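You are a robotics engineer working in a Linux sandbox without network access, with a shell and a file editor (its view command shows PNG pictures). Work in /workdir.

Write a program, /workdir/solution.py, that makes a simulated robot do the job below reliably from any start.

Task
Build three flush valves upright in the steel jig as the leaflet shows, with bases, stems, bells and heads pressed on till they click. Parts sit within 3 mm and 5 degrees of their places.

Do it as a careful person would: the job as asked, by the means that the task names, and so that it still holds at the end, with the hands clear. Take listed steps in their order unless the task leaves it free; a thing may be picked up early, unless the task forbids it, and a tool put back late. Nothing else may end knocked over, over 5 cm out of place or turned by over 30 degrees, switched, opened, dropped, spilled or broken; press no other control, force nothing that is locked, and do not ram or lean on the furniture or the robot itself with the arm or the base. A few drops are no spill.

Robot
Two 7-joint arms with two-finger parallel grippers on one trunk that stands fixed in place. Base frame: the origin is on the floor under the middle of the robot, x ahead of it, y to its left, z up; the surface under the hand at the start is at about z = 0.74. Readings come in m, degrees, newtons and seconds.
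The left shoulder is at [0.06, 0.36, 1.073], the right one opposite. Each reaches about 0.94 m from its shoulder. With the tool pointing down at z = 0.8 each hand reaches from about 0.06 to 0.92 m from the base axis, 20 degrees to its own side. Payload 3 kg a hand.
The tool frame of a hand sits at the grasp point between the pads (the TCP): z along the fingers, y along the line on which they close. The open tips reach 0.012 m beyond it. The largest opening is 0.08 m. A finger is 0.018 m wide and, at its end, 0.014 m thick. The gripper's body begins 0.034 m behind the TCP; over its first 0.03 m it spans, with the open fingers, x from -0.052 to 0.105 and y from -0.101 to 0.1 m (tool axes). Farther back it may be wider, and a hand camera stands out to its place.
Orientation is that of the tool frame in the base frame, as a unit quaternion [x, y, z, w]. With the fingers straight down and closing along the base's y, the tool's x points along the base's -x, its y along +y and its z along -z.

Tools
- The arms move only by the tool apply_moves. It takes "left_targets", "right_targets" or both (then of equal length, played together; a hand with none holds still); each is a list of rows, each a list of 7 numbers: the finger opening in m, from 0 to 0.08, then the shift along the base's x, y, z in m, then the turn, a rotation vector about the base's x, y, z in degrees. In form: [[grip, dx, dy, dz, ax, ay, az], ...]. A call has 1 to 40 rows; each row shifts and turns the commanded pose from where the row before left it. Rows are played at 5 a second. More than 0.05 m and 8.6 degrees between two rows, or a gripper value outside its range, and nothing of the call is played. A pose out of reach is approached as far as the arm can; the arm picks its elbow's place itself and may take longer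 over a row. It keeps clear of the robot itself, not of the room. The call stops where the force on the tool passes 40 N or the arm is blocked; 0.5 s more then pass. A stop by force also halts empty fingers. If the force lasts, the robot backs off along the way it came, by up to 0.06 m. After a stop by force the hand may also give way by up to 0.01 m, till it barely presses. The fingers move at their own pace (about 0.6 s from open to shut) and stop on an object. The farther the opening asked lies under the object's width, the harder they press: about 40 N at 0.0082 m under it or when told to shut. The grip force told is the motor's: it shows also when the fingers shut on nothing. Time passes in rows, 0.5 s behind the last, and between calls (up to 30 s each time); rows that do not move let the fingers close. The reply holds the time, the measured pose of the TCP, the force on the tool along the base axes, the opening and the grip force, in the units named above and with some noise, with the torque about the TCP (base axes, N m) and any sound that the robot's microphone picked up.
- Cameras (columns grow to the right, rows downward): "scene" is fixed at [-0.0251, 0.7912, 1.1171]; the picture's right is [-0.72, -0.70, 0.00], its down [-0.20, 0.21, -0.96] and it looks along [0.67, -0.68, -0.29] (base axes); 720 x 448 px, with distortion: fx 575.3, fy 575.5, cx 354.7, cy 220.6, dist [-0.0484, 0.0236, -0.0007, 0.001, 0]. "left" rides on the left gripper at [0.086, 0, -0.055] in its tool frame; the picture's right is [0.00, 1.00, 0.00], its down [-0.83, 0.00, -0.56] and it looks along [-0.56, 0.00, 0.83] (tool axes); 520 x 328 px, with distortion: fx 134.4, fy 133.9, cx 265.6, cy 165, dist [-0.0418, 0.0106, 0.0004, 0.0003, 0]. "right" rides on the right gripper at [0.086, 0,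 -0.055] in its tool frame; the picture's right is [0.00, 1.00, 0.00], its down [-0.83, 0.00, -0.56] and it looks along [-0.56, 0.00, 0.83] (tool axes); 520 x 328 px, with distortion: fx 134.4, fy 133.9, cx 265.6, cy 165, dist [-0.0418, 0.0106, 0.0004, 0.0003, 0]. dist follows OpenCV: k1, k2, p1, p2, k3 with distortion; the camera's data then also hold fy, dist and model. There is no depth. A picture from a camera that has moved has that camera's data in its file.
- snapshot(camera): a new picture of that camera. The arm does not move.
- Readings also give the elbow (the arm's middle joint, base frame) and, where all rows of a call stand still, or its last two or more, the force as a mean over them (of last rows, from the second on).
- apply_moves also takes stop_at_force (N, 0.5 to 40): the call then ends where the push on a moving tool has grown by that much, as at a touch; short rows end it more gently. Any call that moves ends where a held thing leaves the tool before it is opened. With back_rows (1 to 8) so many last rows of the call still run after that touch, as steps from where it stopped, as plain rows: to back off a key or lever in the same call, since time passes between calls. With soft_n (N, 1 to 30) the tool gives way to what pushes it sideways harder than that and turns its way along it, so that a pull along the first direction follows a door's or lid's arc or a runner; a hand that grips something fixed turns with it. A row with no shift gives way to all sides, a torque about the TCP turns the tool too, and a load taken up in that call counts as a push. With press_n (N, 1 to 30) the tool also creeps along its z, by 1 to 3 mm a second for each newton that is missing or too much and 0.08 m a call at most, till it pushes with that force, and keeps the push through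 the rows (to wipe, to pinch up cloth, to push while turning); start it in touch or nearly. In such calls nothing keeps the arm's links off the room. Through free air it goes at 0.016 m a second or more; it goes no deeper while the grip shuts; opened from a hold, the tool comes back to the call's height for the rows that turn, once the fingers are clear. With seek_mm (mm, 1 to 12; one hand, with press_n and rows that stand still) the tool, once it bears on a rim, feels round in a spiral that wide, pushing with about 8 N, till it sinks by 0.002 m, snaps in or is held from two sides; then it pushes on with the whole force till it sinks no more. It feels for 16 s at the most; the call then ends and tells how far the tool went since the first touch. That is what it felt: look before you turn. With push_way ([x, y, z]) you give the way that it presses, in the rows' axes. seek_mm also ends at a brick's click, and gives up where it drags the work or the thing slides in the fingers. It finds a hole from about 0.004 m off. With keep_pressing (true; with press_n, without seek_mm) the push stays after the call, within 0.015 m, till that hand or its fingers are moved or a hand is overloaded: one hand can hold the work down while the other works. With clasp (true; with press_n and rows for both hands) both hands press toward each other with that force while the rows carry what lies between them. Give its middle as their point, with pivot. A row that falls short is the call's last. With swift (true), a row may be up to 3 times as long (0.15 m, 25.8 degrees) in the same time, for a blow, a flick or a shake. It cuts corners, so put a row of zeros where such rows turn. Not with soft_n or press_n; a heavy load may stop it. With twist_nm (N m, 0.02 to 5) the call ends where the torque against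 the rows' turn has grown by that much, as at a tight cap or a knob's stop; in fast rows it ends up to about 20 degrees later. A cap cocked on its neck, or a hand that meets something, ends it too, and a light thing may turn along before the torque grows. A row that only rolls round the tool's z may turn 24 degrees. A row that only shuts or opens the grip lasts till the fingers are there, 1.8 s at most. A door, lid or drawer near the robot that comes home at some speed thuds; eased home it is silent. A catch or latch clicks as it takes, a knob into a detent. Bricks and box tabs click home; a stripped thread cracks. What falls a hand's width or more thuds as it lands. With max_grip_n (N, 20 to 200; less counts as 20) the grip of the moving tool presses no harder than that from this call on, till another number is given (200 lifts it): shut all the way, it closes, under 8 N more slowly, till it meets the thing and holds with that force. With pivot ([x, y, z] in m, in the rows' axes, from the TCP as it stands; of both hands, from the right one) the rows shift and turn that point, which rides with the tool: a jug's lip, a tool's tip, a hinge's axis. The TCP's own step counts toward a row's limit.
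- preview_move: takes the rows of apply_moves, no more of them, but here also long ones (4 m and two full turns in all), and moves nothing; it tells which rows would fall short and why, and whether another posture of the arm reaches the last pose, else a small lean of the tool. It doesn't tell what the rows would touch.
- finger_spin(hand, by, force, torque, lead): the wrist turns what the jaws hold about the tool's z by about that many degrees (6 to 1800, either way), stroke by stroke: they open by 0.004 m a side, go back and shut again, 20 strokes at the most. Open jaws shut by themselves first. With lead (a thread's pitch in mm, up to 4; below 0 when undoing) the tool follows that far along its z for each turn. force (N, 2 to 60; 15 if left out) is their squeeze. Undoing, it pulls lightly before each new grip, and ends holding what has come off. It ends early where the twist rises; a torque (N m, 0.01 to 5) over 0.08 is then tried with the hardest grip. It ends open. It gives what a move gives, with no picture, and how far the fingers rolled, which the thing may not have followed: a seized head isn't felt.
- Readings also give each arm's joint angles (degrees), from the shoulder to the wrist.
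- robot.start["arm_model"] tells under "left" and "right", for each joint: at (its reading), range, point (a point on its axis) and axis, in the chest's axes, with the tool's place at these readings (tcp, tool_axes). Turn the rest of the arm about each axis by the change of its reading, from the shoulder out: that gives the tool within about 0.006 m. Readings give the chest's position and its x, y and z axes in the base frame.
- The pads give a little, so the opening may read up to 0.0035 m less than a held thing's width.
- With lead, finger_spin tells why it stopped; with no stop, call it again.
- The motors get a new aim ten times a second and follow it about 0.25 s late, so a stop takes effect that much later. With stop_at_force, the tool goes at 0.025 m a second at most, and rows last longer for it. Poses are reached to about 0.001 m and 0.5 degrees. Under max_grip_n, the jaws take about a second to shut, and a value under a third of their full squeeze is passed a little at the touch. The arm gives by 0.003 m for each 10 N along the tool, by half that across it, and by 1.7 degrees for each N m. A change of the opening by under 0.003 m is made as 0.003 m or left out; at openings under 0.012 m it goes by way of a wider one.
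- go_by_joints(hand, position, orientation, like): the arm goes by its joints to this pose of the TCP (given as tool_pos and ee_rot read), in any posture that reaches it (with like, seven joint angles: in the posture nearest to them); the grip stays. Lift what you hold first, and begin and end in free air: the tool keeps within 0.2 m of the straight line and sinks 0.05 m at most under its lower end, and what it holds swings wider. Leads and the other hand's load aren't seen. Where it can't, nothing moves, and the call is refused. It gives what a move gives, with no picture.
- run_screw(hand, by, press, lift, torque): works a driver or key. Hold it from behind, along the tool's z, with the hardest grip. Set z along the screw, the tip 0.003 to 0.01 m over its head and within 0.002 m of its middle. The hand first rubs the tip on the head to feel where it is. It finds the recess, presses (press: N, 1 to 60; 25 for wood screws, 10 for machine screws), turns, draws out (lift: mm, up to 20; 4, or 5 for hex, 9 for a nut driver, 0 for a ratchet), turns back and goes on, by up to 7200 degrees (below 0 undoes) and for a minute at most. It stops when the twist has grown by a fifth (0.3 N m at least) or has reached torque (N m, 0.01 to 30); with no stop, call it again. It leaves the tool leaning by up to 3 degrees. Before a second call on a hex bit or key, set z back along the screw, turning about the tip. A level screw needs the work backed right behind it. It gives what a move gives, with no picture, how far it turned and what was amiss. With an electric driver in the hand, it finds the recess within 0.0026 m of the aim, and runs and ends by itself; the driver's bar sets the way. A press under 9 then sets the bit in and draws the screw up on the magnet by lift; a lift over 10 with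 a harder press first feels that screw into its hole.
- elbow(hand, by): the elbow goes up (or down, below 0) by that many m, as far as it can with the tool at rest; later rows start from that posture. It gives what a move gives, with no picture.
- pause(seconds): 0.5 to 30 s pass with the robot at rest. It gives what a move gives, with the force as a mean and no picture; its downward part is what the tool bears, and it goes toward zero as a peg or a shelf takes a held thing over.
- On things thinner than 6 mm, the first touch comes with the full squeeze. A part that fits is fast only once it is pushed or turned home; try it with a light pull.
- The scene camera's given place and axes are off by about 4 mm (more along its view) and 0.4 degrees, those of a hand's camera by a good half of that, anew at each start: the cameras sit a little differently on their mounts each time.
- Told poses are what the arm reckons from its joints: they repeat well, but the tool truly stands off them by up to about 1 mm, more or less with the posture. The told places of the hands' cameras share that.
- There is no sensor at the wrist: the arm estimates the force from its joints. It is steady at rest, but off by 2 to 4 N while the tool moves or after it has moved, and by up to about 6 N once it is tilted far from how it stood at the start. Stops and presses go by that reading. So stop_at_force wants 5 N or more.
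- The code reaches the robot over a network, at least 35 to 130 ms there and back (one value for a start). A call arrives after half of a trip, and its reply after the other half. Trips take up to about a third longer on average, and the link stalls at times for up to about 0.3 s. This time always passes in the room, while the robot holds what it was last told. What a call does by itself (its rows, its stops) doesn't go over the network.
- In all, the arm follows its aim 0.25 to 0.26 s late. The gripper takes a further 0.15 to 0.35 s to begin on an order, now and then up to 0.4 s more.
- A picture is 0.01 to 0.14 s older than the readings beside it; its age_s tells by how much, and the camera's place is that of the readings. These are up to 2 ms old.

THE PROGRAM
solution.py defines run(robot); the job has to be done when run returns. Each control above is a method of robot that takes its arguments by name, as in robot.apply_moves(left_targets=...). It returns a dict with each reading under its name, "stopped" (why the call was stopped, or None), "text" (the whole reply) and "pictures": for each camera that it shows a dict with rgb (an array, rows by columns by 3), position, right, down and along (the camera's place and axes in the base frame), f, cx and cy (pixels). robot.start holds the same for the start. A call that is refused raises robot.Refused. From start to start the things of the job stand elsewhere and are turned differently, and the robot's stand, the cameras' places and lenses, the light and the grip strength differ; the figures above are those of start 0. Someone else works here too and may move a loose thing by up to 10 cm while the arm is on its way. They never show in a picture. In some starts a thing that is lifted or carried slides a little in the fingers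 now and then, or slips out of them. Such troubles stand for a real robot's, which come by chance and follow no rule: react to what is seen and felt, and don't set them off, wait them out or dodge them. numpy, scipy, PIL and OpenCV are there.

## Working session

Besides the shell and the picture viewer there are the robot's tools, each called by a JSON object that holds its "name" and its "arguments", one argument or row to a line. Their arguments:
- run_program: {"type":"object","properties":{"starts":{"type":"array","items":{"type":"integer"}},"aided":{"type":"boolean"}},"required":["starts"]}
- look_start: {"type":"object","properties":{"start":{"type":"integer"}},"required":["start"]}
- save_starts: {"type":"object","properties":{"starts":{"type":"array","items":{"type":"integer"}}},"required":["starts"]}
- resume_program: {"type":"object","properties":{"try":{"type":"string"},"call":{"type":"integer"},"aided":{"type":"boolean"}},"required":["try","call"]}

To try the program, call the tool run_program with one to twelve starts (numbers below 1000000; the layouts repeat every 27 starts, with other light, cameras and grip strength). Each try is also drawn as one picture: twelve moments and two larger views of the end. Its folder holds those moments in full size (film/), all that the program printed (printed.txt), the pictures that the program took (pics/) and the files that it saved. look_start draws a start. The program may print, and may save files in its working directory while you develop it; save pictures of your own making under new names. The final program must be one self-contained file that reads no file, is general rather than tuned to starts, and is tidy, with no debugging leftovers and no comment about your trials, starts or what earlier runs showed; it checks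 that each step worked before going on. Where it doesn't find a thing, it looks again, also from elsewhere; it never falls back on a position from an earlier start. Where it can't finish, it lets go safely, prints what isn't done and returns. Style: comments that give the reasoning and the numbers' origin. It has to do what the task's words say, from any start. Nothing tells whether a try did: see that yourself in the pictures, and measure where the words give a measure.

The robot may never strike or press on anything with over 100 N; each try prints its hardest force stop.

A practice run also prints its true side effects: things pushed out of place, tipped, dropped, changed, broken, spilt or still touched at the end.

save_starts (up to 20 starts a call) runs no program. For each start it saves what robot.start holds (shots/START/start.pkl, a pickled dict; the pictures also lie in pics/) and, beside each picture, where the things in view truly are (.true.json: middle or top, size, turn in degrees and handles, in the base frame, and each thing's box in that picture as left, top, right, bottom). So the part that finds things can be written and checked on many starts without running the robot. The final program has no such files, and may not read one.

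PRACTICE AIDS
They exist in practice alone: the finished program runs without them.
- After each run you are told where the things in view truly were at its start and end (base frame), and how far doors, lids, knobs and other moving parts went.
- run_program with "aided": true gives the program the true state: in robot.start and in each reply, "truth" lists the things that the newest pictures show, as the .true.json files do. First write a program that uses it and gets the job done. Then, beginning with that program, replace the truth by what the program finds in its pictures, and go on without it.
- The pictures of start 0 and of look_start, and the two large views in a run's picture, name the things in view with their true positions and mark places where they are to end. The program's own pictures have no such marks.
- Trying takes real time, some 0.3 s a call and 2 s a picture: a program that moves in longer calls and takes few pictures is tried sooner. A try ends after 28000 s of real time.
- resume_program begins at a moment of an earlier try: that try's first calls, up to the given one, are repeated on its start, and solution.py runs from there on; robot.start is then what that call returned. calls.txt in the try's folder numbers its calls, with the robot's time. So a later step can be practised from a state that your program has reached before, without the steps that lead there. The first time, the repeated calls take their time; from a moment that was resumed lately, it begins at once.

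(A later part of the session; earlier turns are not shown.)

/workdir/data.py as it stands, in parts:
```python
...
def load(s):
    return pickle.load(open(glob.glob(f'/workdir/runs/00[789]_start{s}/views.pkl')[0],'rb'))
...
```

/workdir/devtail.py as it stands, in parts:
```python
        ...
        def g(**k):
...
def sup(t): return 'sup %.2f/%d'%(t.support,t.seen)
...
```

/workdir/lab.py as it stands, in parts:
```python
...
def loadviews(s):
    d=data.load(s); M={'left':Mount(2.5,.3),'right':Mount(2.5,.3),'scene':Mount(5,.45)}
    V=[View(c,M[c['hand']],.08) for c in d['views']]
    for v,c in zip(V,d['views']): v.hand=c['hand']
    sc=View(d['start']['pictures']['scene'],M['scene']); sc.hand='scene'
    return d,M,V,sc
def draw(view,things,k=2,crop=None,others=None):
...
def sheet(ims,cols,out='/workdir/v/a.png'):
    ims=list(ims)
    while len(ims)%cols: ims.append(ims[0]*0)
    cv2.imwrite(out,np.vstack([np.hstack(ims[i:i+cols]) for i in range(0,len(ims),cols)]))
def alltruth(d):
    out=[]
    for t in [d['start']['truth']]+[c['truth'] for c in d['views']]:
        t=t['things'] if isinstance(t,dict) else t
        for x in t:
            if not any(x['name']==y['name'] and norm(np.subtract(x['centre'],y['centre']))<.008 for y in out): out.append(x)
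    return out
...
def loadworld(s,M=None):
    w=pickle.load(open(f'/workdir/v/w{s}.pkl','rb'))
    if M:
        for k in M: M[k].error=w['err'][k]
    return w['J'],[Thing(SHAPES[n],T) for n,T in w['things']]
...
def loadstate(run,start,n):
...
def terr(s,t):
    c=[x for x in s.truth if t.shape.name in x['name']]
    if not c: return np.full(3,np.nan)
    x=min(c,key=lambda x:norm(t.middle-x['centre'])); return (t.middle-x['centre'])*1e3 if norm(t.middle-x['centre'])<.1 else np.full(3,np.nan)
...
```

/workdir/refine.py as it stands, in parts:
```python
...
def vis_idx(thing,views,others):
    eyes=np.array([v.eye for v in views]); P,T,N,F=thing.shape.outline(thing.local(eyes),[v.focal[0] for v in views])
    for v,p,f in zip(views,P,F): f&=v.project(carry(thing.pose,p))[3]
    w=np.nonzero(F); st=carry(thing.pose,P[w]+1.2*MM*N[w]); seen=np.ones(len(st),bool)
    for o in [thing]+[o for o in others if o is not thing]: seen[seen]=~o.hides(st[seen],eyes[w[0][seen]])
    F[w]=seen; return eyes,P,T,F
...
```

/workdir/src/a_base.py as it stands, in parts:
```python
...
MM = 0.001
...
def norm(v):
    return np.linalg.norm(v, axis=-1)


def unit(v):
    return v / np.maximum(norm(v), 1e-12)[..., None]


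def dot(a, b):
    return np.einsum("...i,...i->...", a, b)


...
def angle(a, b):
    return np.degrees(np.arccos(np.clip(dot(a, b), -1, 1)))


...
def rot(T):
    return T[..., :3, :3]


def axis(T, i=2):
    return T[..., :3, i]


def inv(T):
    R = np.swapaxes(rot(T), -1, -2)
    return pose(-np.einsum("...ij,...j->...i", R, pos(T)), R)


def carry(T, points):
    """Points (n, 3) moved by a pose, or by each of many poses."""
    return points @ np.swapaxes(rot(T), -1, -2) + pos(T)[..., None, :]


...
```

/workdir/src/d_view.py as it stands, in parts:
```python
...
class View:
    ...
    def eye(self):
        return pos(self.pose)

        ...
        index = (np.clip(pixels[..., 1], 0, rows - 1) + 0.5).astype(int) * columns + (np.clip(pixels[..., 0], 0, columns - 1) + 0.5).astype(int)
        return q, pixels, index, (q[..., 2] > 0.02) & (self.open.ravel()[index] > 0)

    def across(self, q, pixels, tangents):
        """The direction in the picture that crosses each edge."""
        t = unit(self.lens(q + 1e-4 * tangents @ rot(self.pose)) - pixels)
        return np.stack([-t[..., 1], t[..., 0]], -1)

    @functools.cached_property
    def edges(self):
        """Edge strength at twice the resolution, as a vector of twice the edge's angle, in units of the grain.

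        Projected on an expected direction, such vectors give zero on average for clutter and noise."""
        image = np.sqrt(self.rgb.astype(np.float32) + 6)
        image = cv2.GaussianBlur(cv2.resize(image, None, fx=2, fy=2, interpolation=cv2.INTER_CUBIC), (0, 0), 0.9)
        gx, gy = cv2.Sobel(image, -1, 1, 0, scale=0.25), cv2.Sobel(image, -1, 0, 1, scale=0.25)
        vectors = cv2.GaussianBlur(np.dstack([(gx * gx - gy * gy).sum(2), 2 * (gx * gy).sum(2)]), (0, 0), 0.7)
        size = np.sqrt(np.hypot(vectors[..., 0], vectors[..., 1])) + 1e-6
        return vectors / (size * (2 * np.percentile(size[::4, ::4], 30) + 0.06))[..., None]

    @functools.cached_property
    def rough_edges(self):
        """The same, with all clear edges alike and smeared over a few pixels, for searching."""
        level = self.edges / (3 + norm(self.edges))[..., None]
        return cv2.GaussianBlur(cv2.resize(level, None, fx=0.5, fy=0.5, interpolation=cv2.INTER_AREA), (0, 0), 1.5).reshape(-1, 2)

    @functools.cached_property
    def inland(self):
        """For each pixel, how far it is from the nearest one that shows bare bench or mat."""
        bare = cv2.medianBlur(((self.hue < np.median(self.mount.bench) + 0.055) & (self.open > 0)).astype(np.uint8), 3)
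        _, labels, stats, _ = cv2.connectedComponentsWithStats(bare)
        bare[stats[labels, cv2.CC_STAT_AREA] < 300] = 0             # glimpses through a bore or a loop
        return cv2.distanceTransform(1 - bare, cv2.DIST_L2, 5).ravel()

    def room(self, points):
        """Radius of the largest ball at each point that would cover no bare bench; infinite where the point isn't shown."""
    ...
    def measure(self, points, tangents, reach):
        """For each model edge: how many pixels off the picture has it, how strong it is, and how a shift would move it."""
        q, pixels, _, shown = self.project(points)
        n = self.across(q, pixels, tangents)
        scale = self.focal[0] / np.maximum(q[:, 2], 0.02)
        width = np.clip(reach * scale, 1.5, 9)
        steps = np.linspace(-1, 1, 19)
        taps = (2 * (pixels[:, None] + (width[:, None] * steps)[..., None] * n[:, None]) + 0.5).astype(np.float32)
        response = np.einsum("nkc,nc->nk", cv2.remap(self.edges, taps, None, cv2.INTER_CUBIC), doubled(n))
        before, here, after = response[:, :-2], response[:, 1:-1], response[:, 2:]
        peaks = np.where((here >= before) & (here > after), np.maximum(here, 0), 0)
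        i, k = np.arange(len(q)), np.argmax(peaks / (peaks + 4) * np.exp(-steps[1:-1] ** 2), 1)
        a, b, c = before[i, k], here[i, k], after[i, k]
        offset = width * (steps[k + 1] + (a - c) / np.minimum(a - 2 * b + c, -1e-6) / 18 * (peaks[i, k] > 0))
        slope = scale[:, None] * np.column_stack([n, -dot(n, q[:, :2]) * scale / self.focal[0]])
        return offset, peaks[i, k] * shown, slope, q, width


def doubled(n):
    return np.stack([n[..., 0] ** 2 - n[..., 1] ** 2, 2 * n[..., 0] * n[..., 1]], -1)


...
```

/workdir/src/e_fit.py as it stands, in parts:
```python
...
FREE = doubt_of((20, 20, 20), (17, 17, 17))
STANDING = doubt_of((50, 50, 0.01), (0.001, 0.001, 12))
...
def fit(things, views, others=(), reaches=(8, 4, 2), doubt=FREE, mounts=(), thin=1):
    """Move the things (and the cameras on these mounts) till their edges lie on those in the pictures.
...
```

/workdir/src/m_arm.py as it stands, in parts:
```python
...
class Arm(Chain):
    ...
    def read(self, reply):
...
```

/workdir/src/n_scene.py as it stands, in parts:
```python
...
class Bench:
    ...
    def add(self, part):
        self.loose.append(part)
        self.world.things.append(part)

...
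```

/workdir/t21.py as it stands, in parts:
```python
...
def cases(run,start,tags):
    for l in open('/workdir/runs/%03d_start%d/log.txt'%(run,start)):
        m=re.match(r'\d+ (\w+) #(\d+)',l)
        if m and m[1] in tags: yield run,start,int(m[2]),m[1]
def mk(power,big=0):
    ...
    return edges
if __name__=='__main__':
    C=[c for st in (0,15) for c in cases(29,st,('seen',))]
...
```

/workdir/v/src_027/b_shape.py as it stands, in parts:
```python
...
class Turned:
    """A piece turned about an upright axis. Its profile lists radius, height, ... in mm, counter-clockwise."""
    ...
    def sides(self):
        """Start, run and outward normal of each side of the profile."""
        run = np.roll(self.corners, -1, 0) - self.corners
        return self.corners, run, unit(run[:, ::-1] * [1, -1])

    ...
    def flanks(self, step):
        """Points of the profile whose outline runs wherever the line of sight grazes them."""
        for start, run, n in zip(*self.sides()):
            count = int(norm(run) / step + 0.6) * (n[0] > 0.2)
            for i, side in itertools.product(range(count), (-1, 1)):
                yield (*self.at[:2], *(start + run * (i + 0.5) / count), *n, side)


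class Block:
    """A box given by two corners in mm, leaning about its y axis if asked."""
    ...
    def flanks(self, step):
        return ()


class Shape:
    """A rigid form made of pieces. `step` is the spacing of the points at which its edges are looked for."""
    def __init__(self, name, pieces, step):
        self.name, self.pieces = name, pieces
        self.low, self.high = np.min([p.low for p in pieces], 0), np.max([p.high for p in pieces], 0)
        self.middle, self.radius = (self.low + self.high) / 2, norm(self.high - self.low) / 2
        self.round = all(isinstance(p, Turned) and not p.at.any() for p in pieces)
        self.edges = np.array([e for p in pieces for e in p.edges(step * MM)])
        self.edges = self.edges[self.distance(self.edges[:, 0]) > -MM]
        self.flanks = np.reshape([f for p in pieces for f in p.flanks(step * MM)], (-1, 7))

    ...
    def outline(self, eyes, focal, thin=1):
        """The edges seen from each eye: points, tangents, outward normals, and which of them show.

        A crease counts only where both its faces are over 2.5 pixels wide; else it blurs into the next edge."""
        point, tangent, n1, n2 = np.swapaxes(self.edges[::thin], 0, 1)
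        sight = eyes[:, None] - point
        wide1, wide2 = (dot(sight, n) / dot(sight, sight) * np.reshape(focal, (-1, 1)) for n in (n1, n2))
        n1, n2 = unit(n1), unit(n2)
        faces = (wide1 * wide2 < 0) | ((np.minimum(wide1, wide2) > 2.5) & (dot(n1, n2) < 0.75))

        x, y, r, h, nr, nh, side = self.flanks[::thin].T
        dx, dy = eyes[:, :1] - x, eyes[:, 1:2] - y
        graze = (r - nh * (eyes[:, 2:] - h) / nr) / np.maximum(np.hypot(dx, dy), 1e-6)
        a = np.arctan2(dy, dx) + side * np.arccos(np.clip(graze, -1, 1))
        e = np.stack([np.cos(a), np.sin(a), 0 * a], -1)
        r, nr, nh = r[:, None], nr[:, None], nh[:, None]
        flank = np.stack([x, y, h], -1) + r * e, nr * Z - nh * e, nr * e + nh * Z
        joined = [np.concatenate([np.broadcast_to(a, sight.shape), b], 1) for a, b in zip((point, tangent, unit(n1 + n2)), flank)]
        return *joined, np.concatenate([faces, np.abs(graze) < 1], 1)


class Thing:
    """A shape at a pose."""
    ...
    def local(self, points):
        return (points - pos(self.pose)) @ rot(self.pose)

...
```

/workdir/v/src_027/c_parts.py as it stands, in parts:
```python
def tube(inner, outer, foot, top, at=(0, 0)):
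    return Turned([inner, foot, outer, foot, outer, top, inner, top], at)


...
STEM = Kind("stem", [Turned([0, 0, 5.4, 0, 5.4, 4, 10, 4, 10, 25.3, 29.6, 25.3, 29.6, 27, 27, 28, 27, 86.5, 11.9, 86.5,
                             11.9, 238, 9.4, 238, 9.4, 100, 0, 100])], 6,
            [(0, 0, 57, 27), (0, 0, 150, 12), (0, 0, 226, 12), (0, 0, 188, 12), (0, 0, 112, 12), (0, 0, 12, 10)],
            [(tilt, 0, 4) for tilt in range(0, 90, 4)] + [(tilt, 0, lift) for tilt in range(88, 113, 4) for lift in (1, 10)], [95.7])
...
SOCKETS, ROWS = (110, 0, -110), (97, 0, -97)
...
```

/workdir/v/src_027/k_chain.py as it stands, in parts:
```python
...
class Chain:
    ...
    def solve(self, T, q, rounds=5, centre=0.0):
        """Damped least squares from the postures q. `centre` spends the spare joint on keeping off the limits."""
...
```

```bash
cd /workdir && cat > t22.py <<'EOF'
from t21 import *
C=[c for st in (0,15) for c in cases(29,st,('seen',))]
S=[(c,loadstate(*c[:3])) for c in C]; S=[(c,s) for c,s in S if np.isfinite(terr(s,s.things[0])).all() and s.things[0].shape in (STEM,)]
for c,s in S:
    row=[]
    for power,big in ((.5,0),(2.2,4),(2.2,0),(2.2,8),(3,6)):
        for v in s.views: v.edges=mk(power,big)(v)
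        p=s.things[0]; t=Thing(p.shape,p.pose); fit([t],s.views,s.known,(4,3,2,2),FREE)
        e=terr(s,t); u=unit(t.middle-s.views[-1].eye); row.append('%5.1f %.1f %.2f'%(e@u,norm(e-(e@u)*u),t.support))
    print(c[1:3],len(s.views),'%3d'%angle(axis(p.pose),Z),'%3d'%(norm(t.middle-s.views[-1].eye)*1e3),' | '.join(row),flush=True)
EOF
export OMP_NUM_THREADS=1 OPENBLAS_NUM_THREADS=1; time python t22.py; cat refine.py
```

```text
(0, 82) 1   1 228  -1.3 0.6 0.66 |  -0.5 0.7 0.67 |  -0.3 0.9 0.63 |  -0.3 0.8 0.66 |  -0.1 0.9 0.65
(0, 83) 2   1 215  -2.1 0.3 0.69 |   3.1 0.7 0.69 |   3.4 0.9 0.68 |   3.4 0.8 0.70 |   3.7 0.8 0.70
(0, 87) 1  94 148  -2.8 1.8 0.65 |  -2.3 1.4 0.66 |  -1.7 1.1 0.62 |  -2.0 1.2 0.64 |  -1.8 1.0 0.64
(0, 88) 2  94 124  -2.7 2.1 0.68 |  -2.2 1.7 0.67 |  -1.8 1.6 0.63 |  -2.0 1.6 0.67 |  -1.9 1.5 0.65
(0, 89) 3  94 105  -2.9 2.3 0.69 |  -2.3 1.9 0.68 |  -1.8 1.9 0.64 |  -2.0 1.8 0.67 |  -1.9 1.8 0.66
(0, 93) 1  97 164   0.2 0.3 0.80 |   0.6 0.2 0.81 |   0.8 0.2 0.79 |   0.8 0.2 0.81 |   0.9 0.2 0.80
(0, 94) 2  97 127   0.1 0.4 0.81 |   0.5 0.1 0.82 |   0.7 0.1 0.81 |   0.6 0.1 0.82 |   0.7 0.1 0.81
(0, 95) 3  97 109   0.0 0.4 0.84 |   0.4 0.2 0.85 |   0.6 0.1 0.83 |   0.5 0.1 0.84 |   0.6 0.1 0.84
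(15, 65) 1   0 159   9.1 1.9 0.64 |   6.4 1.7 0.63 |   5.1 1.8 0.60 |   5.8 1.7 0.63 |   5.0 1.6 0.62
(15, 66) 1   0 179  -1.0 0.4 0.59 |  -1.1 0.2 0.58 |  -1.2 0.4 0.55 |  -1.1 0.3 0.58 |  -1.1 0.4 0.57
(15, 67) 1   0 158   9.5 1.6 0.66 |   6.7 1.7 0.66 |   5.2 1.5 0.62 |   5.9 1.7 0.65 |   5.1 1.2 0.64
(15, 68) 1   0 182   3.3 2.1 0.57 |   3.4 1.5 0.54 |   3.6 1.1 0.52 |   3.5 1.2 0.56 |   3.6 1.1 0.52
(15, 69) 1   0 156  10.0 1.4 0.66 |   7.1 1.7 0.65 |   4.8 2.0 0.61 |   6.0 1.8 0.64 |   4.7 1.9 0.63
(15, 70) 2   0 139   8.5 2.1 0.68 |   5.5 1.1 0.66 |   3.6 1.5 0.65 |   4.1 1.3 0.67 |   3.6 1.5 0.67
(15, 71) 3   0 123   7.5 1.6 0.66 |   4.8 1.1 0.68 |   3.5 1.4 0.65 |   4.1 1.3 0.69 |   3.7 1.4 0.68
(15, 72) 1   0 180  -1.2 1.3 0.59 |  -1.2 0.8 0.56 |  -1.2 0.9 0.55 |  -1.2 0.7 0.57 |  -1.2 0.9 0.56
(15, 73) 1   0 157   9.9 1.7 0.64 |   6.7 1.8 0.63 |   4.9 1.9 0.59 |   6.0 1.8 0.63 |   5.0 1.9 0.62
(15, 74) 1   0 145   5.5 2.5 0.73 |   3.7 2.4 0.72 |   1.7 2.9 0.71 |   2.8 2.6 0.72 |   1.4 2.5 0.73
(15, 75) 2   0 138   6.6 0.8 0.70 |   4.4 1.5 0.72 |   3.1 1.9 0.70 |   3.7 1.7 0.72 |   3.1 2.0 0.73
(15, 76) 3   0 121   7.6 1.6 0.72 |   4.2 1.4 0.74 |   3.0 1.8 0.70 |   3.7 1.6 0.75 |   3.1 1.8 0.74
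(15, 80) 1  94 162  -5.9 2.8 0.62 |  -2.7 1.6 0.65 |   0.9 0.8 0.66 |  -0.6 1.1 0.66 |   1.1 0.8 0.64
(15, 81) 2  94 136  -4.9 1.7 0.63 |  -1.8 1.0 0.67 |  -0.1 0.9 0.68 |  -0.8 0.9 0.68 |   0.2 0.8 0.66
(15, 82) 3  94 119  -4.7 1.4 0.65 |  -2.2 0.9 0.70 |  -0.9 0.9 0.69 |  -1.5 0.9 0.70 |  -0.6 0.8 0.68
(15, 86) 1  92 179  -4.0 1.8 0.63 |  -2.3 0.9 0.64 |  -0.8 0.6 0.59 |  -1.7 0.7 0.64 |  -0.7 0.6 0.63
(15, 87) 2  92 165  -3.2 1.4 0.67 |  -1.8 0.8 0.69 |  -0.6 0.8 0.63 |  -1.2 0.7 0.68 |   0.0 1.1 0.68
(15, 91) 1  95 198   0.2 1.3 0.71 |   0.5 1.4 0.69 |   0.8 1.5 0.70 |   0.7 1.4 0.69 |   0.8 1.5 0.67
(15, 92) 2  95 166   0.0 1.3 0.74 |   0.4 1.4 0.72 |   0.6 1.5 0.73 |   0.5 1.5 0.72 |   0.6 1.5 0.70
(15, 93) 3  95 154   0.1 1.2 0.73 |   0.3 1.4 0.72 |   0.5 1.4 0.74 |   0.4 1.4 0.72 |   0.5 1.5 0.71
from lab import *
def vis_idx(thing,views,others):
    eyes=np.array([v.eye for v in views]); P,T,N,F=thing.shape.outline(thing.local(eyes),[v.focal[0] for v in views])
    for v,p,f in zip(views,P,F): f&=v.project(carry(thing.pose,p))[3]
    w=np.nonzero(F); st=carry(thing.pose,P[w]+1.2*MM*N[w]); seen=np.ones(len(st),bool)
    for o in [thing]+[o for o in others if o is not thing]: seen[seen]=~o.hides(st[seen],eyes[w[0][seen]])
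    F[w]=seen; return eyes,P,T,F
def refine(builders,params,scenes,reaches=(3,2,2),sig=2.,verbose=True):
    """scenes: list of (things, doubts, views, mounts, others); builders: name->fn(list); params: name->list"""
    names=list(builders); off=np.cumsum([0]+[len(params[n]) for n in names]); NP=off[-1]
    for it,reach in enumerate(reaches):
        S={n:builders[n](list(params[n])) for n in names}
        D={n:[builders[n]([x+(1e-4 if i==k else 0) for i,x in enumerate(params[n])]) for k in range(len(params[n]))] for n in names}
        Hp=np.eye(NP)/sig**2; bp=np.zeros(NP); back=[]; sup={n:[] for n in names}
        for things,doubts,views,mounts,others in scenes:
            for t in things+list(others):
                if t.shape.name in S: t.shape=S[t.shape.name]
            n=6*(len(things)+len(mounts)); slot={id(x):slice(6*i,6*i+6) for i,x in enumerate([*things,*mounts])}
            st=np.concatenate([d*[1,1,1,1,1,1e-3 if t.shape.round else 1] for t,d in zip(things,doubts)]+[m.doubt for m in mounts])**-2.
            H=np.zeros((n+NP,n+NP));b=np.zeros(n+NP);H[:n,:n]=np.diag(st);b[:n]=-st*np.concatenate([np.zeros(6)]*len(things)+[m.error for m in mounts])
            for t in things:
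                vs=[v for v in views if norm(v.eye-t.middle)<.45+t.shape.radius or v.hand=='scene']
                if not vs: continue
                eyes,P,T,F=vis_idx(t,vs,things+list(others)); nm=t.shape.name
                dP=[(s.outline(t.local(eyes),134)[0]-P)/1e-4 for s in D.get(nm,[])]
                for i,v in enumerate(vs):
                    f=F[i]
                    if f.sum()<5: continue
                    o,s,sl,q,w=v.measure(carry(t.pose,P[i][f]),T[i][f]@rot(t.pose).T,reach*MM)
                    J=np.zeros((len(q),n+NP));g=sl@rot(v.pose).T@rot(t.pose)
                    J[:,slot[id(t)]]=np.hstack([g,np.cross(P[i][f]-t.shape.middle,g)])
                    if id(v.mount) in slot: J[:,slot[id(v.mount)]]=-np.hstack([sl,np.cross(q,sl)])
                    if nm in S:
                        k=names.index(nm)
                        for j,dp in enumerate(dP): J[:,n+off[k]+j]=dot(g,dp[i][f])
                        sup[nm].append(s**2/(s**2+1.5)*np.exp(-.5*o**2/(.4+(.6*MM*norm(sl))**2)))
                    wt=s**2/(s**2+4)/(1+(o/(.35*w))**2)**2/(4*(.25+(.3*MM*norm(sl))**2))
                    H+=J.T@(J*wt[:,None]);b+=J.T@(wt*o)
            A=np.linalg.solve(H[:n,:n],np.c_[H[:n,n:],b[:n]])
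            Hp+=H[n:,n:]-H[n:,:n]@A[:,:-1];bp+=b[n:]-H[n:,:n]@A[:,-1];back.append((A,slot))
        dp=np.linalg.solve(Hp,bp)*1.3; sd=np.sqrt(np.diag(np.linalg.inv(Hp)))
        for (things,_,_,mounts,_),(A,slot) in zip(scenes,back):
            x=A[:,-1]*1.3-A[:,:-1]@dp
            for t in things: t.pose=t.pose@pose(t.shape.middle)@twist(x[slot[id(t)]])@pose(-t.shape.middle)
            for m in mounts: m.error=m.error+x[slot[id(m)]]
        for k,nm in enumerate(names):
            params[nm]=[float(a+c) for a,c in zip(params[nm],dp[off[k]:off[k+1]])]
            if verbose and (it%4==3 or it==len(reaches)-1): print(nm,'%.3f'%np.concatenate(sup[nm]).mean(),' '.join('%.1f%s'%(a,'?' if s>.4 else '') for a,s in zip(params[nm],sd[off[k]:off[k+1]])),flush=True)
    return params
real	0m13.661s
user	0m13.571s
sys	0m0.291s
```

```bash
cd /workdir && cp -r src v/src_029 && python - <<'EOF'
import re
s=open('src/d_view.py').read()
a=s.index('    @functools.cached_property\n    def edges(self):'); b=s.index('    @functools.cached_property\n    def inland')
s=s[:a]+'''    @functools.cached_property
    def edges(self):
        """Edge strength at twice the resolution, as a vector of twice the edge's angle, and third the grain there.

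        Projected on an expected direction, such vectors give zero on average for clutter and noise. They are taken
        in linear light, in which the lens has blurred the edges; else dark things would seem thinner than they are."""
        light = ((self.rgb.astype(np.float32) + 4) / 100) ** 2.2
        light = cv2.GaussianBlur(cv2.resize(light, None, fx=2, fy=2, interpolation=cv2.INTER_CUBIC), (0, 0), 0.9)
        gx, gy = cv2.Sobel(light, -1, 1, 0), cv2.Sobel(light, -1, 0, 1)
        vectors = cv2.GaussianBlur(np.dstack([(gx * gx - gy * gy).sum(2), 2 * (gx * gy).sum(2)]), (0, 0), 0.7)
        size, level = np.sqrt(np.hypot(vectors[..., 0], vectors[..., 1])) + 1e-9, np.maximum(light.mean(2), 0.005) ** 0.77
        return np.dstack([vectors / size[..., None], level * (2 * np.percentile((size / level)[::4, ::4], 30) + 0.1)])

    @functools.cached_property
    def rough_edges(self):
        """The same, with all clear edges alike and smeared over a few pixels, for searching."""
        level = self.edges[..., :2] / (3 * self.edges[..., 2] + norm(self.edges[..., :2]))[..., None]
        return cv2.GaussianBlur(cv2.resize(level, None, fx=0.5, fy=0.5, interpolation=cv2.INTER_AREA), (0, 0), 1.5).reshape(-1, 2)

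'''+s[b:]
s=s.replace('''        response = np.einsum("nkc,nc->nk", cv2.remap(self.edges, taps, None, cv2.INTER_CUBIC), doubled(n))
''','''        found = cv2.remap(self.edges, taps, None, cv2.INTER_CUBIC)
        response, grain = dot(found[..., :2], doubled(n)[:, None]), np.maximum(found[:, 1:-1, 2], 1e-3)
''').replace("np.maximum(here, 0), 0)","np.maximum(here, 0) / grain, 0)").replace("np.minimum(a - 2 * b + c, -1e-6)","np.minimum(a - 2 * b + c, -1e-9)")
open('src/d_view.py','w').write(s)
EOF
cat > t23.py <<'EOF'
from t21 import *
C=[c for st in (0,15) for c in cases(29,st,sys.argv[1:])]
S=[loadstate(*c[:3]) for c in C]; S=[s for s in S if np.isfinite(terr(s,s.things[0])).all()]
out={}
for s in S:
    p=s.things[0]; t=Thing(p.shape,p.pose); fit([t],s.views,s.known,(4,3,2,2),FREE)
    e=terr(s,t); u=unit(t.middle-s.views[-1].eye); out.setdefault(p.shape.name,[]).append([e@u,norm(e-(e@u)*u),t.support,e[2],angle(axis(t.pose),Z)])
    s.views=None
print('\n'.join('%s n%d d%.1f+-%.1f l%.1f s%.2f z%.1f tilt %.1f'%(k,len(a),np.mean(a,0)[0],np.std(a,0)[0],*np.mean(a,0)[1:]) for k,a in out.items()),flush=True)
EOF
export OMP_NUM_THREADS=1 OPENBLAS_NUM_THREADS=1; time python t23.py seen; python t23.py held; python - <<'EOF'
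import json,glob
d=json.load(open(glob.glob('/workdir/shots/0/pics/*scene.true.json')[0])); t=d['things'] if isinstance(d,dict) else d
seen=set()
for f in glob.glob('/workdir/shots/[0-9]/pics/*.true.json'):
    d=json.load(open(f)); t=d['things'] if isinstance(d,dict) else d
    for x in t:
        k=(x['name'],str(x.get('size')))
        if k not in seen and x.get('tilt',0)==0: seen.add(k); print(k)
EOF
ls *.py; cat data.py
```

```text
washer n33 d-2.1+-2.3 l1.5 s0.71 z1.4 tilt 2.0
base n12 d0.4+-0.4 l1.5 s0.70 z-0.7 tilt 0.5
seal n12 d2.4+-0.4 l2.1 s0.75 z-2.7 tilt 0.4
stem n28 d1.3+-2.3 l1.2 s0.69 z0.1 tilt 48.1
bell n6 d0.0+-0.3 l1.6 s0.76 z0.4 tilt 0.5
head n4 d3.0+-0.4 l1.1 s0.64 z-1.5 tilt 1.9
washer n18 d-1.2+-0.9 l1.2 s0.73 z0.1 tilt 1.1
base n18 d0.2+-0.8 l1.5 s0.58 z-0.9 tilt 0.6
seal n18 d-3.0+-1.6 l1.9 s0.63 z0.8 tilt 1.3
stem n21 d-0.1+-1.2 l1.5 s0.63 z0.6 tilt 28.2
bell n6 d-0.6+-0.4 l0.8 s0.59 z0.5 tilt 0.5
head n6 d0.6+-1.5 l1.3 s0.57 z0.7 tilt 2.2
('outlet washer', '[0.064, 0.064, 0.006]')
('disc seal', '[0.058, 0.058, 0.004]')
('outlet base', '[0.078, 0.078, 0.083]')
('lifting head', '[0.064, 0.031, 0.029]')
('valve bell', '[0.078, 0.078, 0.118]')
('overflow stem', '[0.059, 0.059, 0.238]')
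build.py
data.py
dev.py
devtail.py
dm.py
errs.py
geo.py
lab.py
lt.py
lt2.py
m1.py
mont.py
names.py
ortho.py
rect.py
refine.py
solution.py
t1.py
t10.py
t11.py
t12.py
t13.py
t14.py
t15.py
t16.py
t17.py
t2.py
t20.py
t21.py
t22.py
t23.py
t3.py
t4.py
t5.py
t6.py
t7.py
t8.py
t9.py
tol.py
vis0.py
import pickle,glob
def load(s):
    return pickle.load(open(glob.glob(f'/workdir/runs/00[789]_start{s}/views.pkl')[0],'rb'))
def truth(d):
    t=d['start']['truth']; return t['things'] if isinstance(t,dict) else t
real	0m9.351s
user	0m9.211s
sys	0m0.243s
```

```bash
cd /workdir && cat > refine2.py <<'EOF'
from lab import *
from t21 import cases
from refine import vis_idx
def K(name,pieces,step): 
    return Shape(name,pieces,step)
B={'washer':lambda p:K('washer',[tube(p[0],p[1],0,p[2])],6),
   'seal':lambda p:K('seal',[Turned([p[0],0,p[1],0,p[2],p[3],p[4],p[3]])],6),
   'base':lambda p:K('base',[Turned([p[0],0,p[1],0,p[1],p[2],p[3],p[2],p[3],p[4],p[0],p[4]]),Turned([p[5],p[6],p[7],p[6],p[7],p[8],p[9],p[8],p[9],p[10],p[5],p[10]])],7),
   'stem':lambda p:K('stem',[Turned([0,0,p[0],0,p[0],p[1],p[2],p[1],p[2],p[3],p[4],p[3],p[4],p[5],p[6],p[7],p[6],p[8],p[9],p[8],p[9],p[10],p[11],p[10],p[11],100,0,100])],6),
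   'bell':lambda p:K('bell',[Turned([p[0],0,p[1],0,p[1],p[2],p[3],p[4],p[5],92,p[6],102,p[7],109,23,p[8],15,p[9],p[10],p[9],p[10],114,24,109,30,98,p[11],10])],6),
   'head':lambda p:K('head',[Turned([p[0],p[1],p[2],p[1],p[2],p[3],p[4],p[3],p[4],27,p[0],27]),Block((15,-p[5],p[6]),(p[7],p[5],p[8])),Block((15,-p[5],p[9]),(p[7],p[5],p[10])),Block((p[11],-p[5],p[8]),(p[7],p[5],p[9]))],4),
   'jig':lambda p:K('jig',[Block((-p[0],-p[1],p[2]),(p[0],p[1],p[3]))]+[Turned([p[4],p[3],p[5],p[3],p[5],p[6],p[7],p[6],p[7],p[8],p[4],p[8]],(0,y)) for y in SOCKETS],9)}
P={'washer':[23.6,32,5.5],'seal':[6,27,29.3,3.5,5.4],'base':[18.7,23.2,51.3,39.4,54,30.7,72.5,39.3,75.3,34,83.5],
   'stem':[5.4,4,10,25.3,29.6,27,27,28,86.5,11.9,238,9.4],'bell':[37,39,12.5,34.6,13.5,33.7,33.1,30.2,115.4,118.5,12.3,32],
   'head':[12.2,.6,15.6,28.4,9.8,2.6,2.4,47.7,5,24,26.6,44.7],'jig':[55,160,2,12,24.5,36.6,61,33.6,58]}
HALF={'washer':3,'seal':2,'base':41.5,'stem':119,'bell':59}
def scenes(runs,layouts):
    for run,st in runs:
        for c in cases(run,st,('seen','held','inspect','head','placed')):
            s=loadstate(*c[:3]); p=s.things[0]; e=terr(s,p)
            if np.isfinite(e).all(): yield [p],[p.middle-e*MM],s.views,[],s.known
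    for st in layouts:
        d,M,V,sc=loadviews(st); J,Kn=loadworld(st,M); T=alltruth(d); s=SimpleNamespace(truth=T)
        th=[t for t in Kn if t.shape.name in B]
        tr=[None if t.shape.name=='jig' or not np.isfinite(terr(s,t)).all() else t.middle-terr(s,t)*MM for t in th]
        yield th,tr,V[::2],[M['left'],M['right']],[t for t in Kn if t not in th]
def step(P,gen,reach,keep):
    names=list(B); off=np.cumsum([0]+[len(P[n]) for n in names]); NP=off[-1]
    S={n:B[n](list(P[n])) for n in names}; D={n:[B[n]([x+(1e-4 if i==k else 0) for i,x in enumerate(P[n])]) for k in range(len(P[n]))] for n in names}
    Hp=np.eye(NP)/1.**2; bp=np.zeros(NP); sup={n:[] for n in names}
    for things,truth,views,mounts,others in gen:
        for t in things+others:
            if t.shape.name in S: t.shape=S[t.shape.name]
        fit(things,views,things+others,(3,2),[STANDING if t.shape.name=='jig' else FREE for t in things],mounts)
        n=6*(len(things)+len(mounts)); slot={id(x):slice(6*i,6*i+6) for i,x in enumerate([*things,*mounts])}
        H=np.zeros((n+NP,n+NP));b=np.zeros(n+NP)
        H[:n,:n]=block_diag(*[STANDING if t.shape.name=='jig' else FREE for t in things],*[m.doubt for m in mounts])
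        for m in mounts: b[slot[id(m)]]-=m.doubt@m.error
        for t,c in zip(things,truth):
            i=slot[id(t)].start; nm=t.shape.name
            if t.shape.round: H[i+3:i+6,i+3:i+6]+=1e8*np.outer(axis(t.pose),axis(t.pose))
            if c is not None:
                mid=carry(t.pose,np.array([[0,0,HALF[nm]*MM]]))[0] if nm in HALF else t.middle
                H[i:i+3,i:i+3]+=np.eye(3)/(1.0*MM)**2; b[i:i+3]+=(c-mid)/(1.0*MM)**2
            vs=[v for v in views if norm(v.eye-t.middle)<.35+t.shape.radius]
            if not vs: continue
            eyes,Pt,T,F=vis_idx(t,vs,things+others); dP=[(s.outline(t.local(eyes),134)[0]-Pt)/1e-4 if s.edges.shape==t.shape.edges.shape and s.flanks.shape==t.shape.flanks.shape else 0*Pt for s in D[nm]]
            for i,v in enumerate(vs):
                f=F[i]
                if f.sum()<5: continue
                W=carry(t.pose,Pt[i][f]); o,s,sl,q,w=v.measure(W,T[i][f]@rot(t.pose).T,reach*MM)
                J=np.zeros((len(q),n+NP));g=sl@rot(v.pose).T
                J[:,slot[id(t)]]=np.hstack([g,np.cross(W-t.middle,g)])
                if id(v.mount) in slot: J[:,slot[id(v.mount)]]=-np.hstack([sl,np.cross(q,sl)])
                k=names.index(nm)
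                for j,dp in enumerate(dP): J[:,n+off[k]+j]=dot(g@rot(t.pose),dp[i][f])
                sup[nm].append(s**2/(s**2+1.5)*np.exp(-.5*o**2/(.4+(.6*MM*norm(sl))**2)))
                wt=s**2/(s**2+4)/(1+(o/(.35*w))**2)**2/(4*(.25+(.3*MM*norm(sl))**2))
                H+=J.T@(J*wt[:,None]);b+=J.T@(wt*o)
        A=np.linalg.solve(H[:n,:n],np.c_[H[:n,n:],b[:n]])
        Hp+=H[n:,n:]-H[n:,:n]@A[:,:-1];bp+=b[n:]-H[n:,:n]@A[:,-1]
    for nm,ks in keep.items():
        for k in ks: i=off[names.index(nm)]+k; Hp[i,i]+=1e6
    dp=np.linalg.solve(Hp,bp)*1.4; sd=np.sqrt(np.diag(np.linalg.inv(Hp)))
    for k,nm in enumerate(names):
        P[nm]=[float(a+c) for a,c in zip(P[nm],dp[off[k]:off[k+1]])]
        print(nm,'%.3f'%np.concatenate(sup[nm]).mean(),' '.join('%.1f%s'%(a,'?' if s>.3 else '') for a,s in zip(P[nm],sd[off[k]:off[k+1]])),flush=True)
if __name__=='__main__':
    for it in range(4):
        step(P,scenes([(29,0),(29,15)],range(it,27,4)),2,{'jig':[3]}); print()
EOF
export OMP_NUM_THREADS=1 OPENBLAS_NUM_THREADS=1; time python refine2.py
```

```text
washer 0.795 24.0 32.3 5.4
seal 0.828 6.1 27.9 28.8 2.4 5.7
base 0.690 19.2 23.1 51.2 39.0 54.0 30.8 71.8 39.1 75.3? 34.1 83.2
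stem 0.664 5.1 4.6 9.9 26.0 29.5 27.7 26.8 28.8 87.0 11.8 238.4 9.5
bell 0.794 37.3? 38.7 12.6 34.5 13.9? 33.5 33.1 30.3 115.3 118.8 12.4 32.0?
head 0.732 12.1 1.0 15.4 28.2 10.1 2.4 3.2? 47.5 5.1? 24.9? 26.4? 44.8
jig 0.648 54.3 159.5 0.1? 12.0 24.8 36.6 60.3 33.9 57.5

washer 0.791 24.0 32.3 5.4
seal 0.894 6.5 28.0 28.7 2.9 5.9
base 0.707 19.4 23.2 51.2 39.0 54.0 30.9 71.6 39.1 75.3 34.2 83.2
stem 0.660 5.0 4.7 9.9 26.1 29.6 27.7 26.7 29.2 86.9 11.8 238.2 9.5
bell 0.811 37.5? 38.5 12.6 34.4 14.2? 33.5 33.0 30.3 115.1 118.7 12.5 32.2?
head 0.753 13.1 1.2 15.2 28.4 10.2 2.4 3.4? 47.4 5.1? 25.5 26.5 44.8
jig 0.674 54.1 159.2 -0.4? 12.0 24.9 36.6 60.0 34.3 57.4

washer 0.795 24.1 32.3 5.4
seal 0.898 6.7 28.2 28.7 3.1 6.0
base 0.712 19.5 23.1 51.3 39.0 54.1 30.9 71.6 39.1 75.4 34.2 83.2
stem 0.649 4.8 4.8 9.9 26.2 29.5 27.8 26.6 29.6 87.0 11.8 238.2 9.5
bell 0.803 37.7? 38.6 12.7 34.4 14.5? 33.4 33.0 30.3 115.2 118.7 12.5 32.2
head 0.742 13.3 2.0 15.3 28.9 10.3 2.4 4.1 47.2 5.4 26.2 27.0 44.9
jig 0.704 54.0 159.1 -0.5? 12.0 25.0 36.7 59.9 34.6 57.5

washer 0.792 24.1 32.3 5.4
seal 0.897 6.5 28.3 28.7 2.9 6.0
base 0.717 19.5 23.2 51.1 39.0 53.8 30.9 71.3 39.1 75.1 34.2 83.0
stem 0.661 4.6 4.9 9.9 26.4 29.5 28.0 26.6 29.8 87.0 11.8 238.1 9.6
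bell 0.812 37.6? 38.6 12.6 34.4 14.7? 33.4 33.0 30.1 115.1 118.6 12.5 31.8?
head 0.741 15.2 3.1 15.1 30.0 10.4 2.5 5.7? 47.1 6.4? 27.4 27.9? 45.1
jig 0.719 54.0 159.1 -0.8? 12.0 25.0 36.7 59.5 34.9 57.3

real	2m30.265s
user	2m27.873s
sys	0m1.628s
```

```bash
cd /workdir && cat > t24.py <<'EOF'
from refine2 import *
P.update(washer=[24,32.2,5.5],seal=[6.3,28.2,28.8,3.1,6],base=[19.5,23.2,51.2,39,54,30.9,71.5,39.1,75.2,34.2,83.1],stem=[4.8,4.8,9.9,26.3,29.5,28,26.6,29.6,87,11.8,238.1,9.5],
  bell=[37.5,38.7,12.6,34.4,14.5,33.4,33,30.2,115.1,118.6,12.5,32],jig=[54,159.2,0,12,25,36.7,60,34.6,57.7],head=[12.3,1,15.3,28.4,10.2,2.4,2.6,47.4,4.8,24.6,26.6,44.8])
def sc(it):
    for th,tr,V,M,O in scenes([(29,15)],range(it,27,3)):
        k=[i for i,t in enumerate(th) if t.shape.name=='head']
        if k: yield [th[i] for i in k],[tr[i] for i in k],V,[],O+[t for t in th if t.shape.name!='head']
import refine2
for n in list(B):
    if n!='head': del B[n]
for it in range(5): step(P,sc(it%3),2,{'head':[0,3]})
ims=[]
for n in (116,117,121,122,130,132):
    s=loadstate(29,15,n); p=s.things[0]; p.shape=B['head'](P['head']); fit([p],s.views,s.known,(3,2)); ims.append(draw(s.views[-1],[p],5,(p.middle,190),s.known))
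sheet(ims,3)
EOF
export OMP_NUM_THREADS=1 OPENBLAS_NUM_THREADS=1; time python t24.py
```

```text
head 0.743 12.3 1.2 15.3 28.4 10.2 2.4 3.1 47.4 5.0 25.2 26.5 44.9
head 0.746 12.3 1.9 15.1 28.4 10.3 2.4 4.0 47.3 5.5 26.0 27.0 45.0
head 0.747 12.3 2.0 15.3 28.4 10.2 2.4 4.5 47.4 5.6 26.4 27.2 45.3
head 0.740 12.3 1.9 15.3 28.4 10.2 2.4 4.5 47.4 5.4 26.2 26.9 45.3
head 0.734 12.3 2.6 15.2 28.4 10.2 2.4 5.1 47.3 5.8 26.5 27.1 45.3
real	0m57.227s
user	0m54.421s
sys	0m1.367s
```

View /workdir/v/a.png

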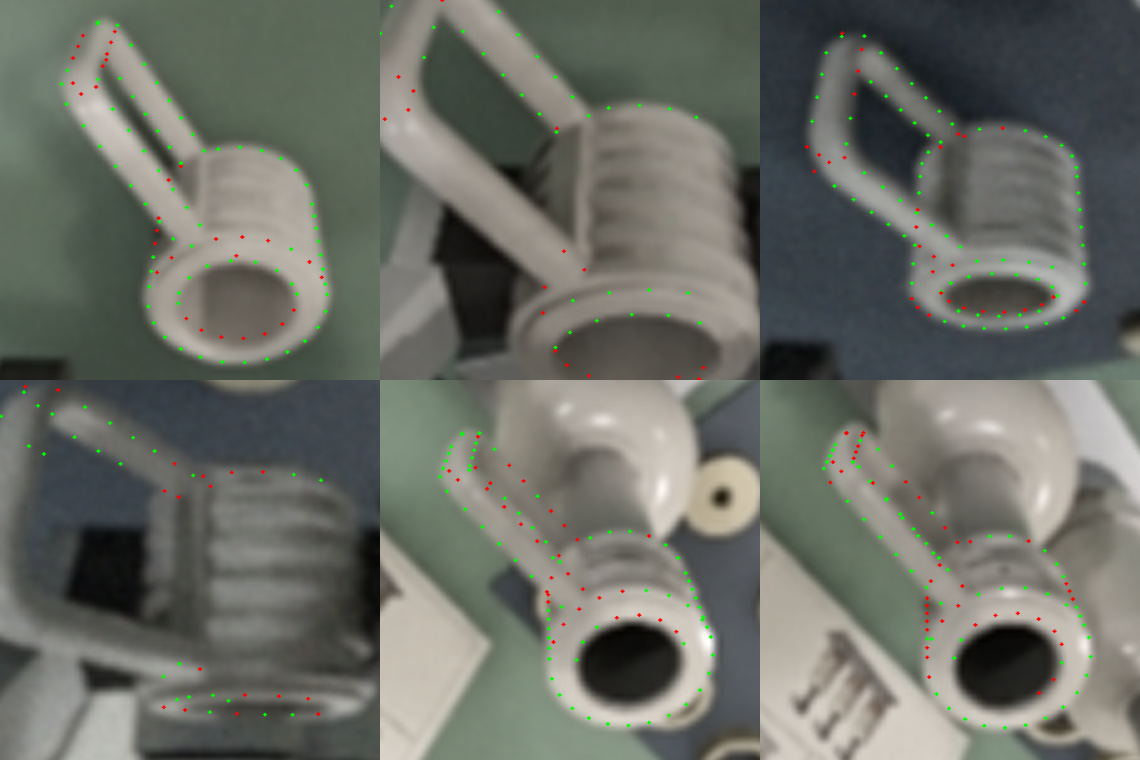

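```bash
cd /workdir && python - <<'EOF'
s=open('src/b_shape.py').read()
s=s.replace('''        """Points of the profile whose outline runs wherever the line of sight grazes them."""
        for start, run, n in zip(*self.sides()):
            count = int(norm(run) / step + 0.6) * (n[0] > 0.2)
            for i, side in itertools.product(range(count), (-1, 1)):
                yield (*self.at[:2], *(start + run * (i + 0.5) / count), *n, side)
''','''        """Circles whose outline lies wherever the line of sight grazes them: middle, axis, radius, normal of the profile."""
        for start, run, n in zip(*self.sides()):
            count = int(norm(run) / step + 0.6) * (n[0] > 0.2)
            for r, h in start + np.outer(np.arange(count) + 0.5, run) / max(count, 1):
                yield (*(self.at + h * Z), *Z, r, *n)


class Rod:
    """A round bar between two points, in mm."""

    def __init__(self, start, end, radius):
        self.start, self.run, self.radius = np.multiply(start, MM), np.subtract(end, start) * MM, radius * MM
        self.low, self.high = np.minimum(start, end) * MM - self.radius, np.maximum(start, end) * MM + self.radius

    def distance(self, p, solid):
        along = np.clip((p - self.start) @ self.run / dot(self.run, self.run), 0, 1)
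        return norm(p - self.start - along[..., None] * self.run) - self.radius

    def edges(self, step):
        return ()

    def flanks(self, step):
        for along in np.linspace(0, 1, int(norm(self.run) / step) + 3)[1:-1]:
            yield (*(self.start + along * self.run), *unit(self.run), self.radius, 1, 0)
''')
s=s.replace("self.flanks = np.reshape([f for p in pieces for f in p.flanks(step * MM)], (-1, 7))","self.flanks = np.reshape([(*f, side) for p in pieces for f in p.flanks(step * MM) for side in (-1, 1)], (-1, 10))")
a=s.index("        x, y, r, h, nr, nh, side = self.flanks"); b=s.index("        joined = ")
s=s[:a]+'''        middle, up, r, nr, nh, side = np.split(self.flanks[::thin], [3, 6, 7, 8, 9], 1)
        height = dot(eyes[:, None] - middle, up)[..., None]
        out = eyes[:, None] - middle - height * up
        graze = (r - nh * height / nr) / np.maximum(norm(out), 1e-6)[..., None]
        e = graze * unit(out) + side * np.sqrt(np.maximum(1 - graze ** 2, 0)) * np.cross(up, unit(out))
        flank = middle + r * e, nr * up - nh * e, nr * e + nh * up
'''+s[b:]
s=s.replace("np.concatenate([faces, np.abs(graze) < 1], 1)","np.concatenate([faces, np.abs(graze[..., 0]) < 1], 1)")
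open('src/b_shape.py','w').write(s)
EOF
grep -n "edges\[" src/*.py | cut -c1-170
cat > t24.py <<'EOF'
from refine2 import *
import refine2
for n in list(B): del B[n]
B['head']=lambda p:K('head',[Turned([12.3,p[0],p[1],p[0],p[1],p[2],p[3],p[2],p[3],p[4],p[5],p[4],p[5],26,12.3,26]),Rod((16,0,p[6]),(p[7],0,p[6]),p[8]),Rod((16,0,p[9]),(p[7],0,p[9]),p[8]),Rod((p[7],0,p[6]),(p[7],0,p[9]),p[8])],4)
B['head']=lambda p:K('head',[Turned([12.3,p[0],p[1],p[0],p[1],p[2],p[3],p[2],p[3],26,12.3,26]),Rod((16,0,p[4]),(p[5],0,p[4]),p[6]),Rod((16,0,p[7]),(p[5],0,p[7]),p[6]),Rod((p[5],0,p[4]),(p[5],0,p[7]),p[6])],4)
P['head']=[.8,15.3,28,10.2,3.8,46,2.4,25.3]
import re
src=open('refine2.py').read()
def sc(it):
    for th,tr,V,M,O in scenes([(29,15)],range(it,27,3)):
        k=[i for i,t in enumerate(th) if t.shape.name=='head']
        if k: yield [th[i] for i in k],[tr[i] for i in k],V,[],O+[t for t in th if t.shape.name!='head']
for it in range(6): step(P,sc(it%3),2,{})
ims=[]
for n in (116,117,121,122,130,132):
    s=loadstate(29,15,n); p=s.things[0]; p.shape=B['head'](P['head']); fit([p],s.views,s.known,(3,2)); ims.append(draw(s.views[-1],[p],5,(p.middle,190),s.known))
sheet(ims,3)
EOF
sed -i 's/if nm in HALF else t.middle$/if nm in HALF else carry(t.pose,np.array([[16.4,0,14.5]])*MM)[0]/' refine2.py
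export OMP_NUM_THREADS=1 OPENBLAS_NUM_THREADS=1; time python t24.py
```

```text
src/b_shape.py:102:        self.edges = self.edges[self.distance(self.edges[:, 0]) > -MM]
src/b_shape.py:112:        point, tangent, n1, n2 = np.swapaxes(self.edges[::thin], 0, 1)
src/c_parts.py:13:        self.skin = np.vstack([np.column_stack([spine, -self.distance(spine, True)]), np.pad(self.edges[::3, 0], ((0, 0), (0, 1)))])
src/c_parts.py:18:        height = TABLE + lift * MM - (self.edges[:, 0] @ R.T)[:, 2].min()
src/d_view.py:110:        level = self.edges[..., :2] / (3 * self.edges[..., 2] + norm(self.edges[..., :2]))[..., None]
src/e_fit.py:89:        total[i:i + 500] += np.bincount(which[0], dot(view.rough_edges[index], doubled(n)) * shown, len(T))
src/f_find.py:66:    inside = b.distance(carry(a.pose, a.shape.edges[::3, 0]), solid=True) < -4 * MM
src/n_scene.py:105:        points = carry(part.pose, part.shape.edges[::15, 0])
head 0.765 1.3 15.3 28.5 10.2 4.1 46.1 2.4 25.8
head 0.760 2.9 15.1 29.8 10.5 5.4 45.9 2.3 27.0
head 0.758 2.6 15.2 29.4 10.3 5.3 46.1 2.3 27.1
head 0.755 2.0 15.2 28.7 10.2 4.6 46.2 2.3 26.5
head 0.752 3.1 15.1 29.9 10.4 5.5 46.0 2.3 27.4
head 0.755 2.7 15.2 29.5 10.3 5.3 46.1 2.3 27.4
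real	1m7.305s
user	1m3.588s
sys	0m1.859s
```

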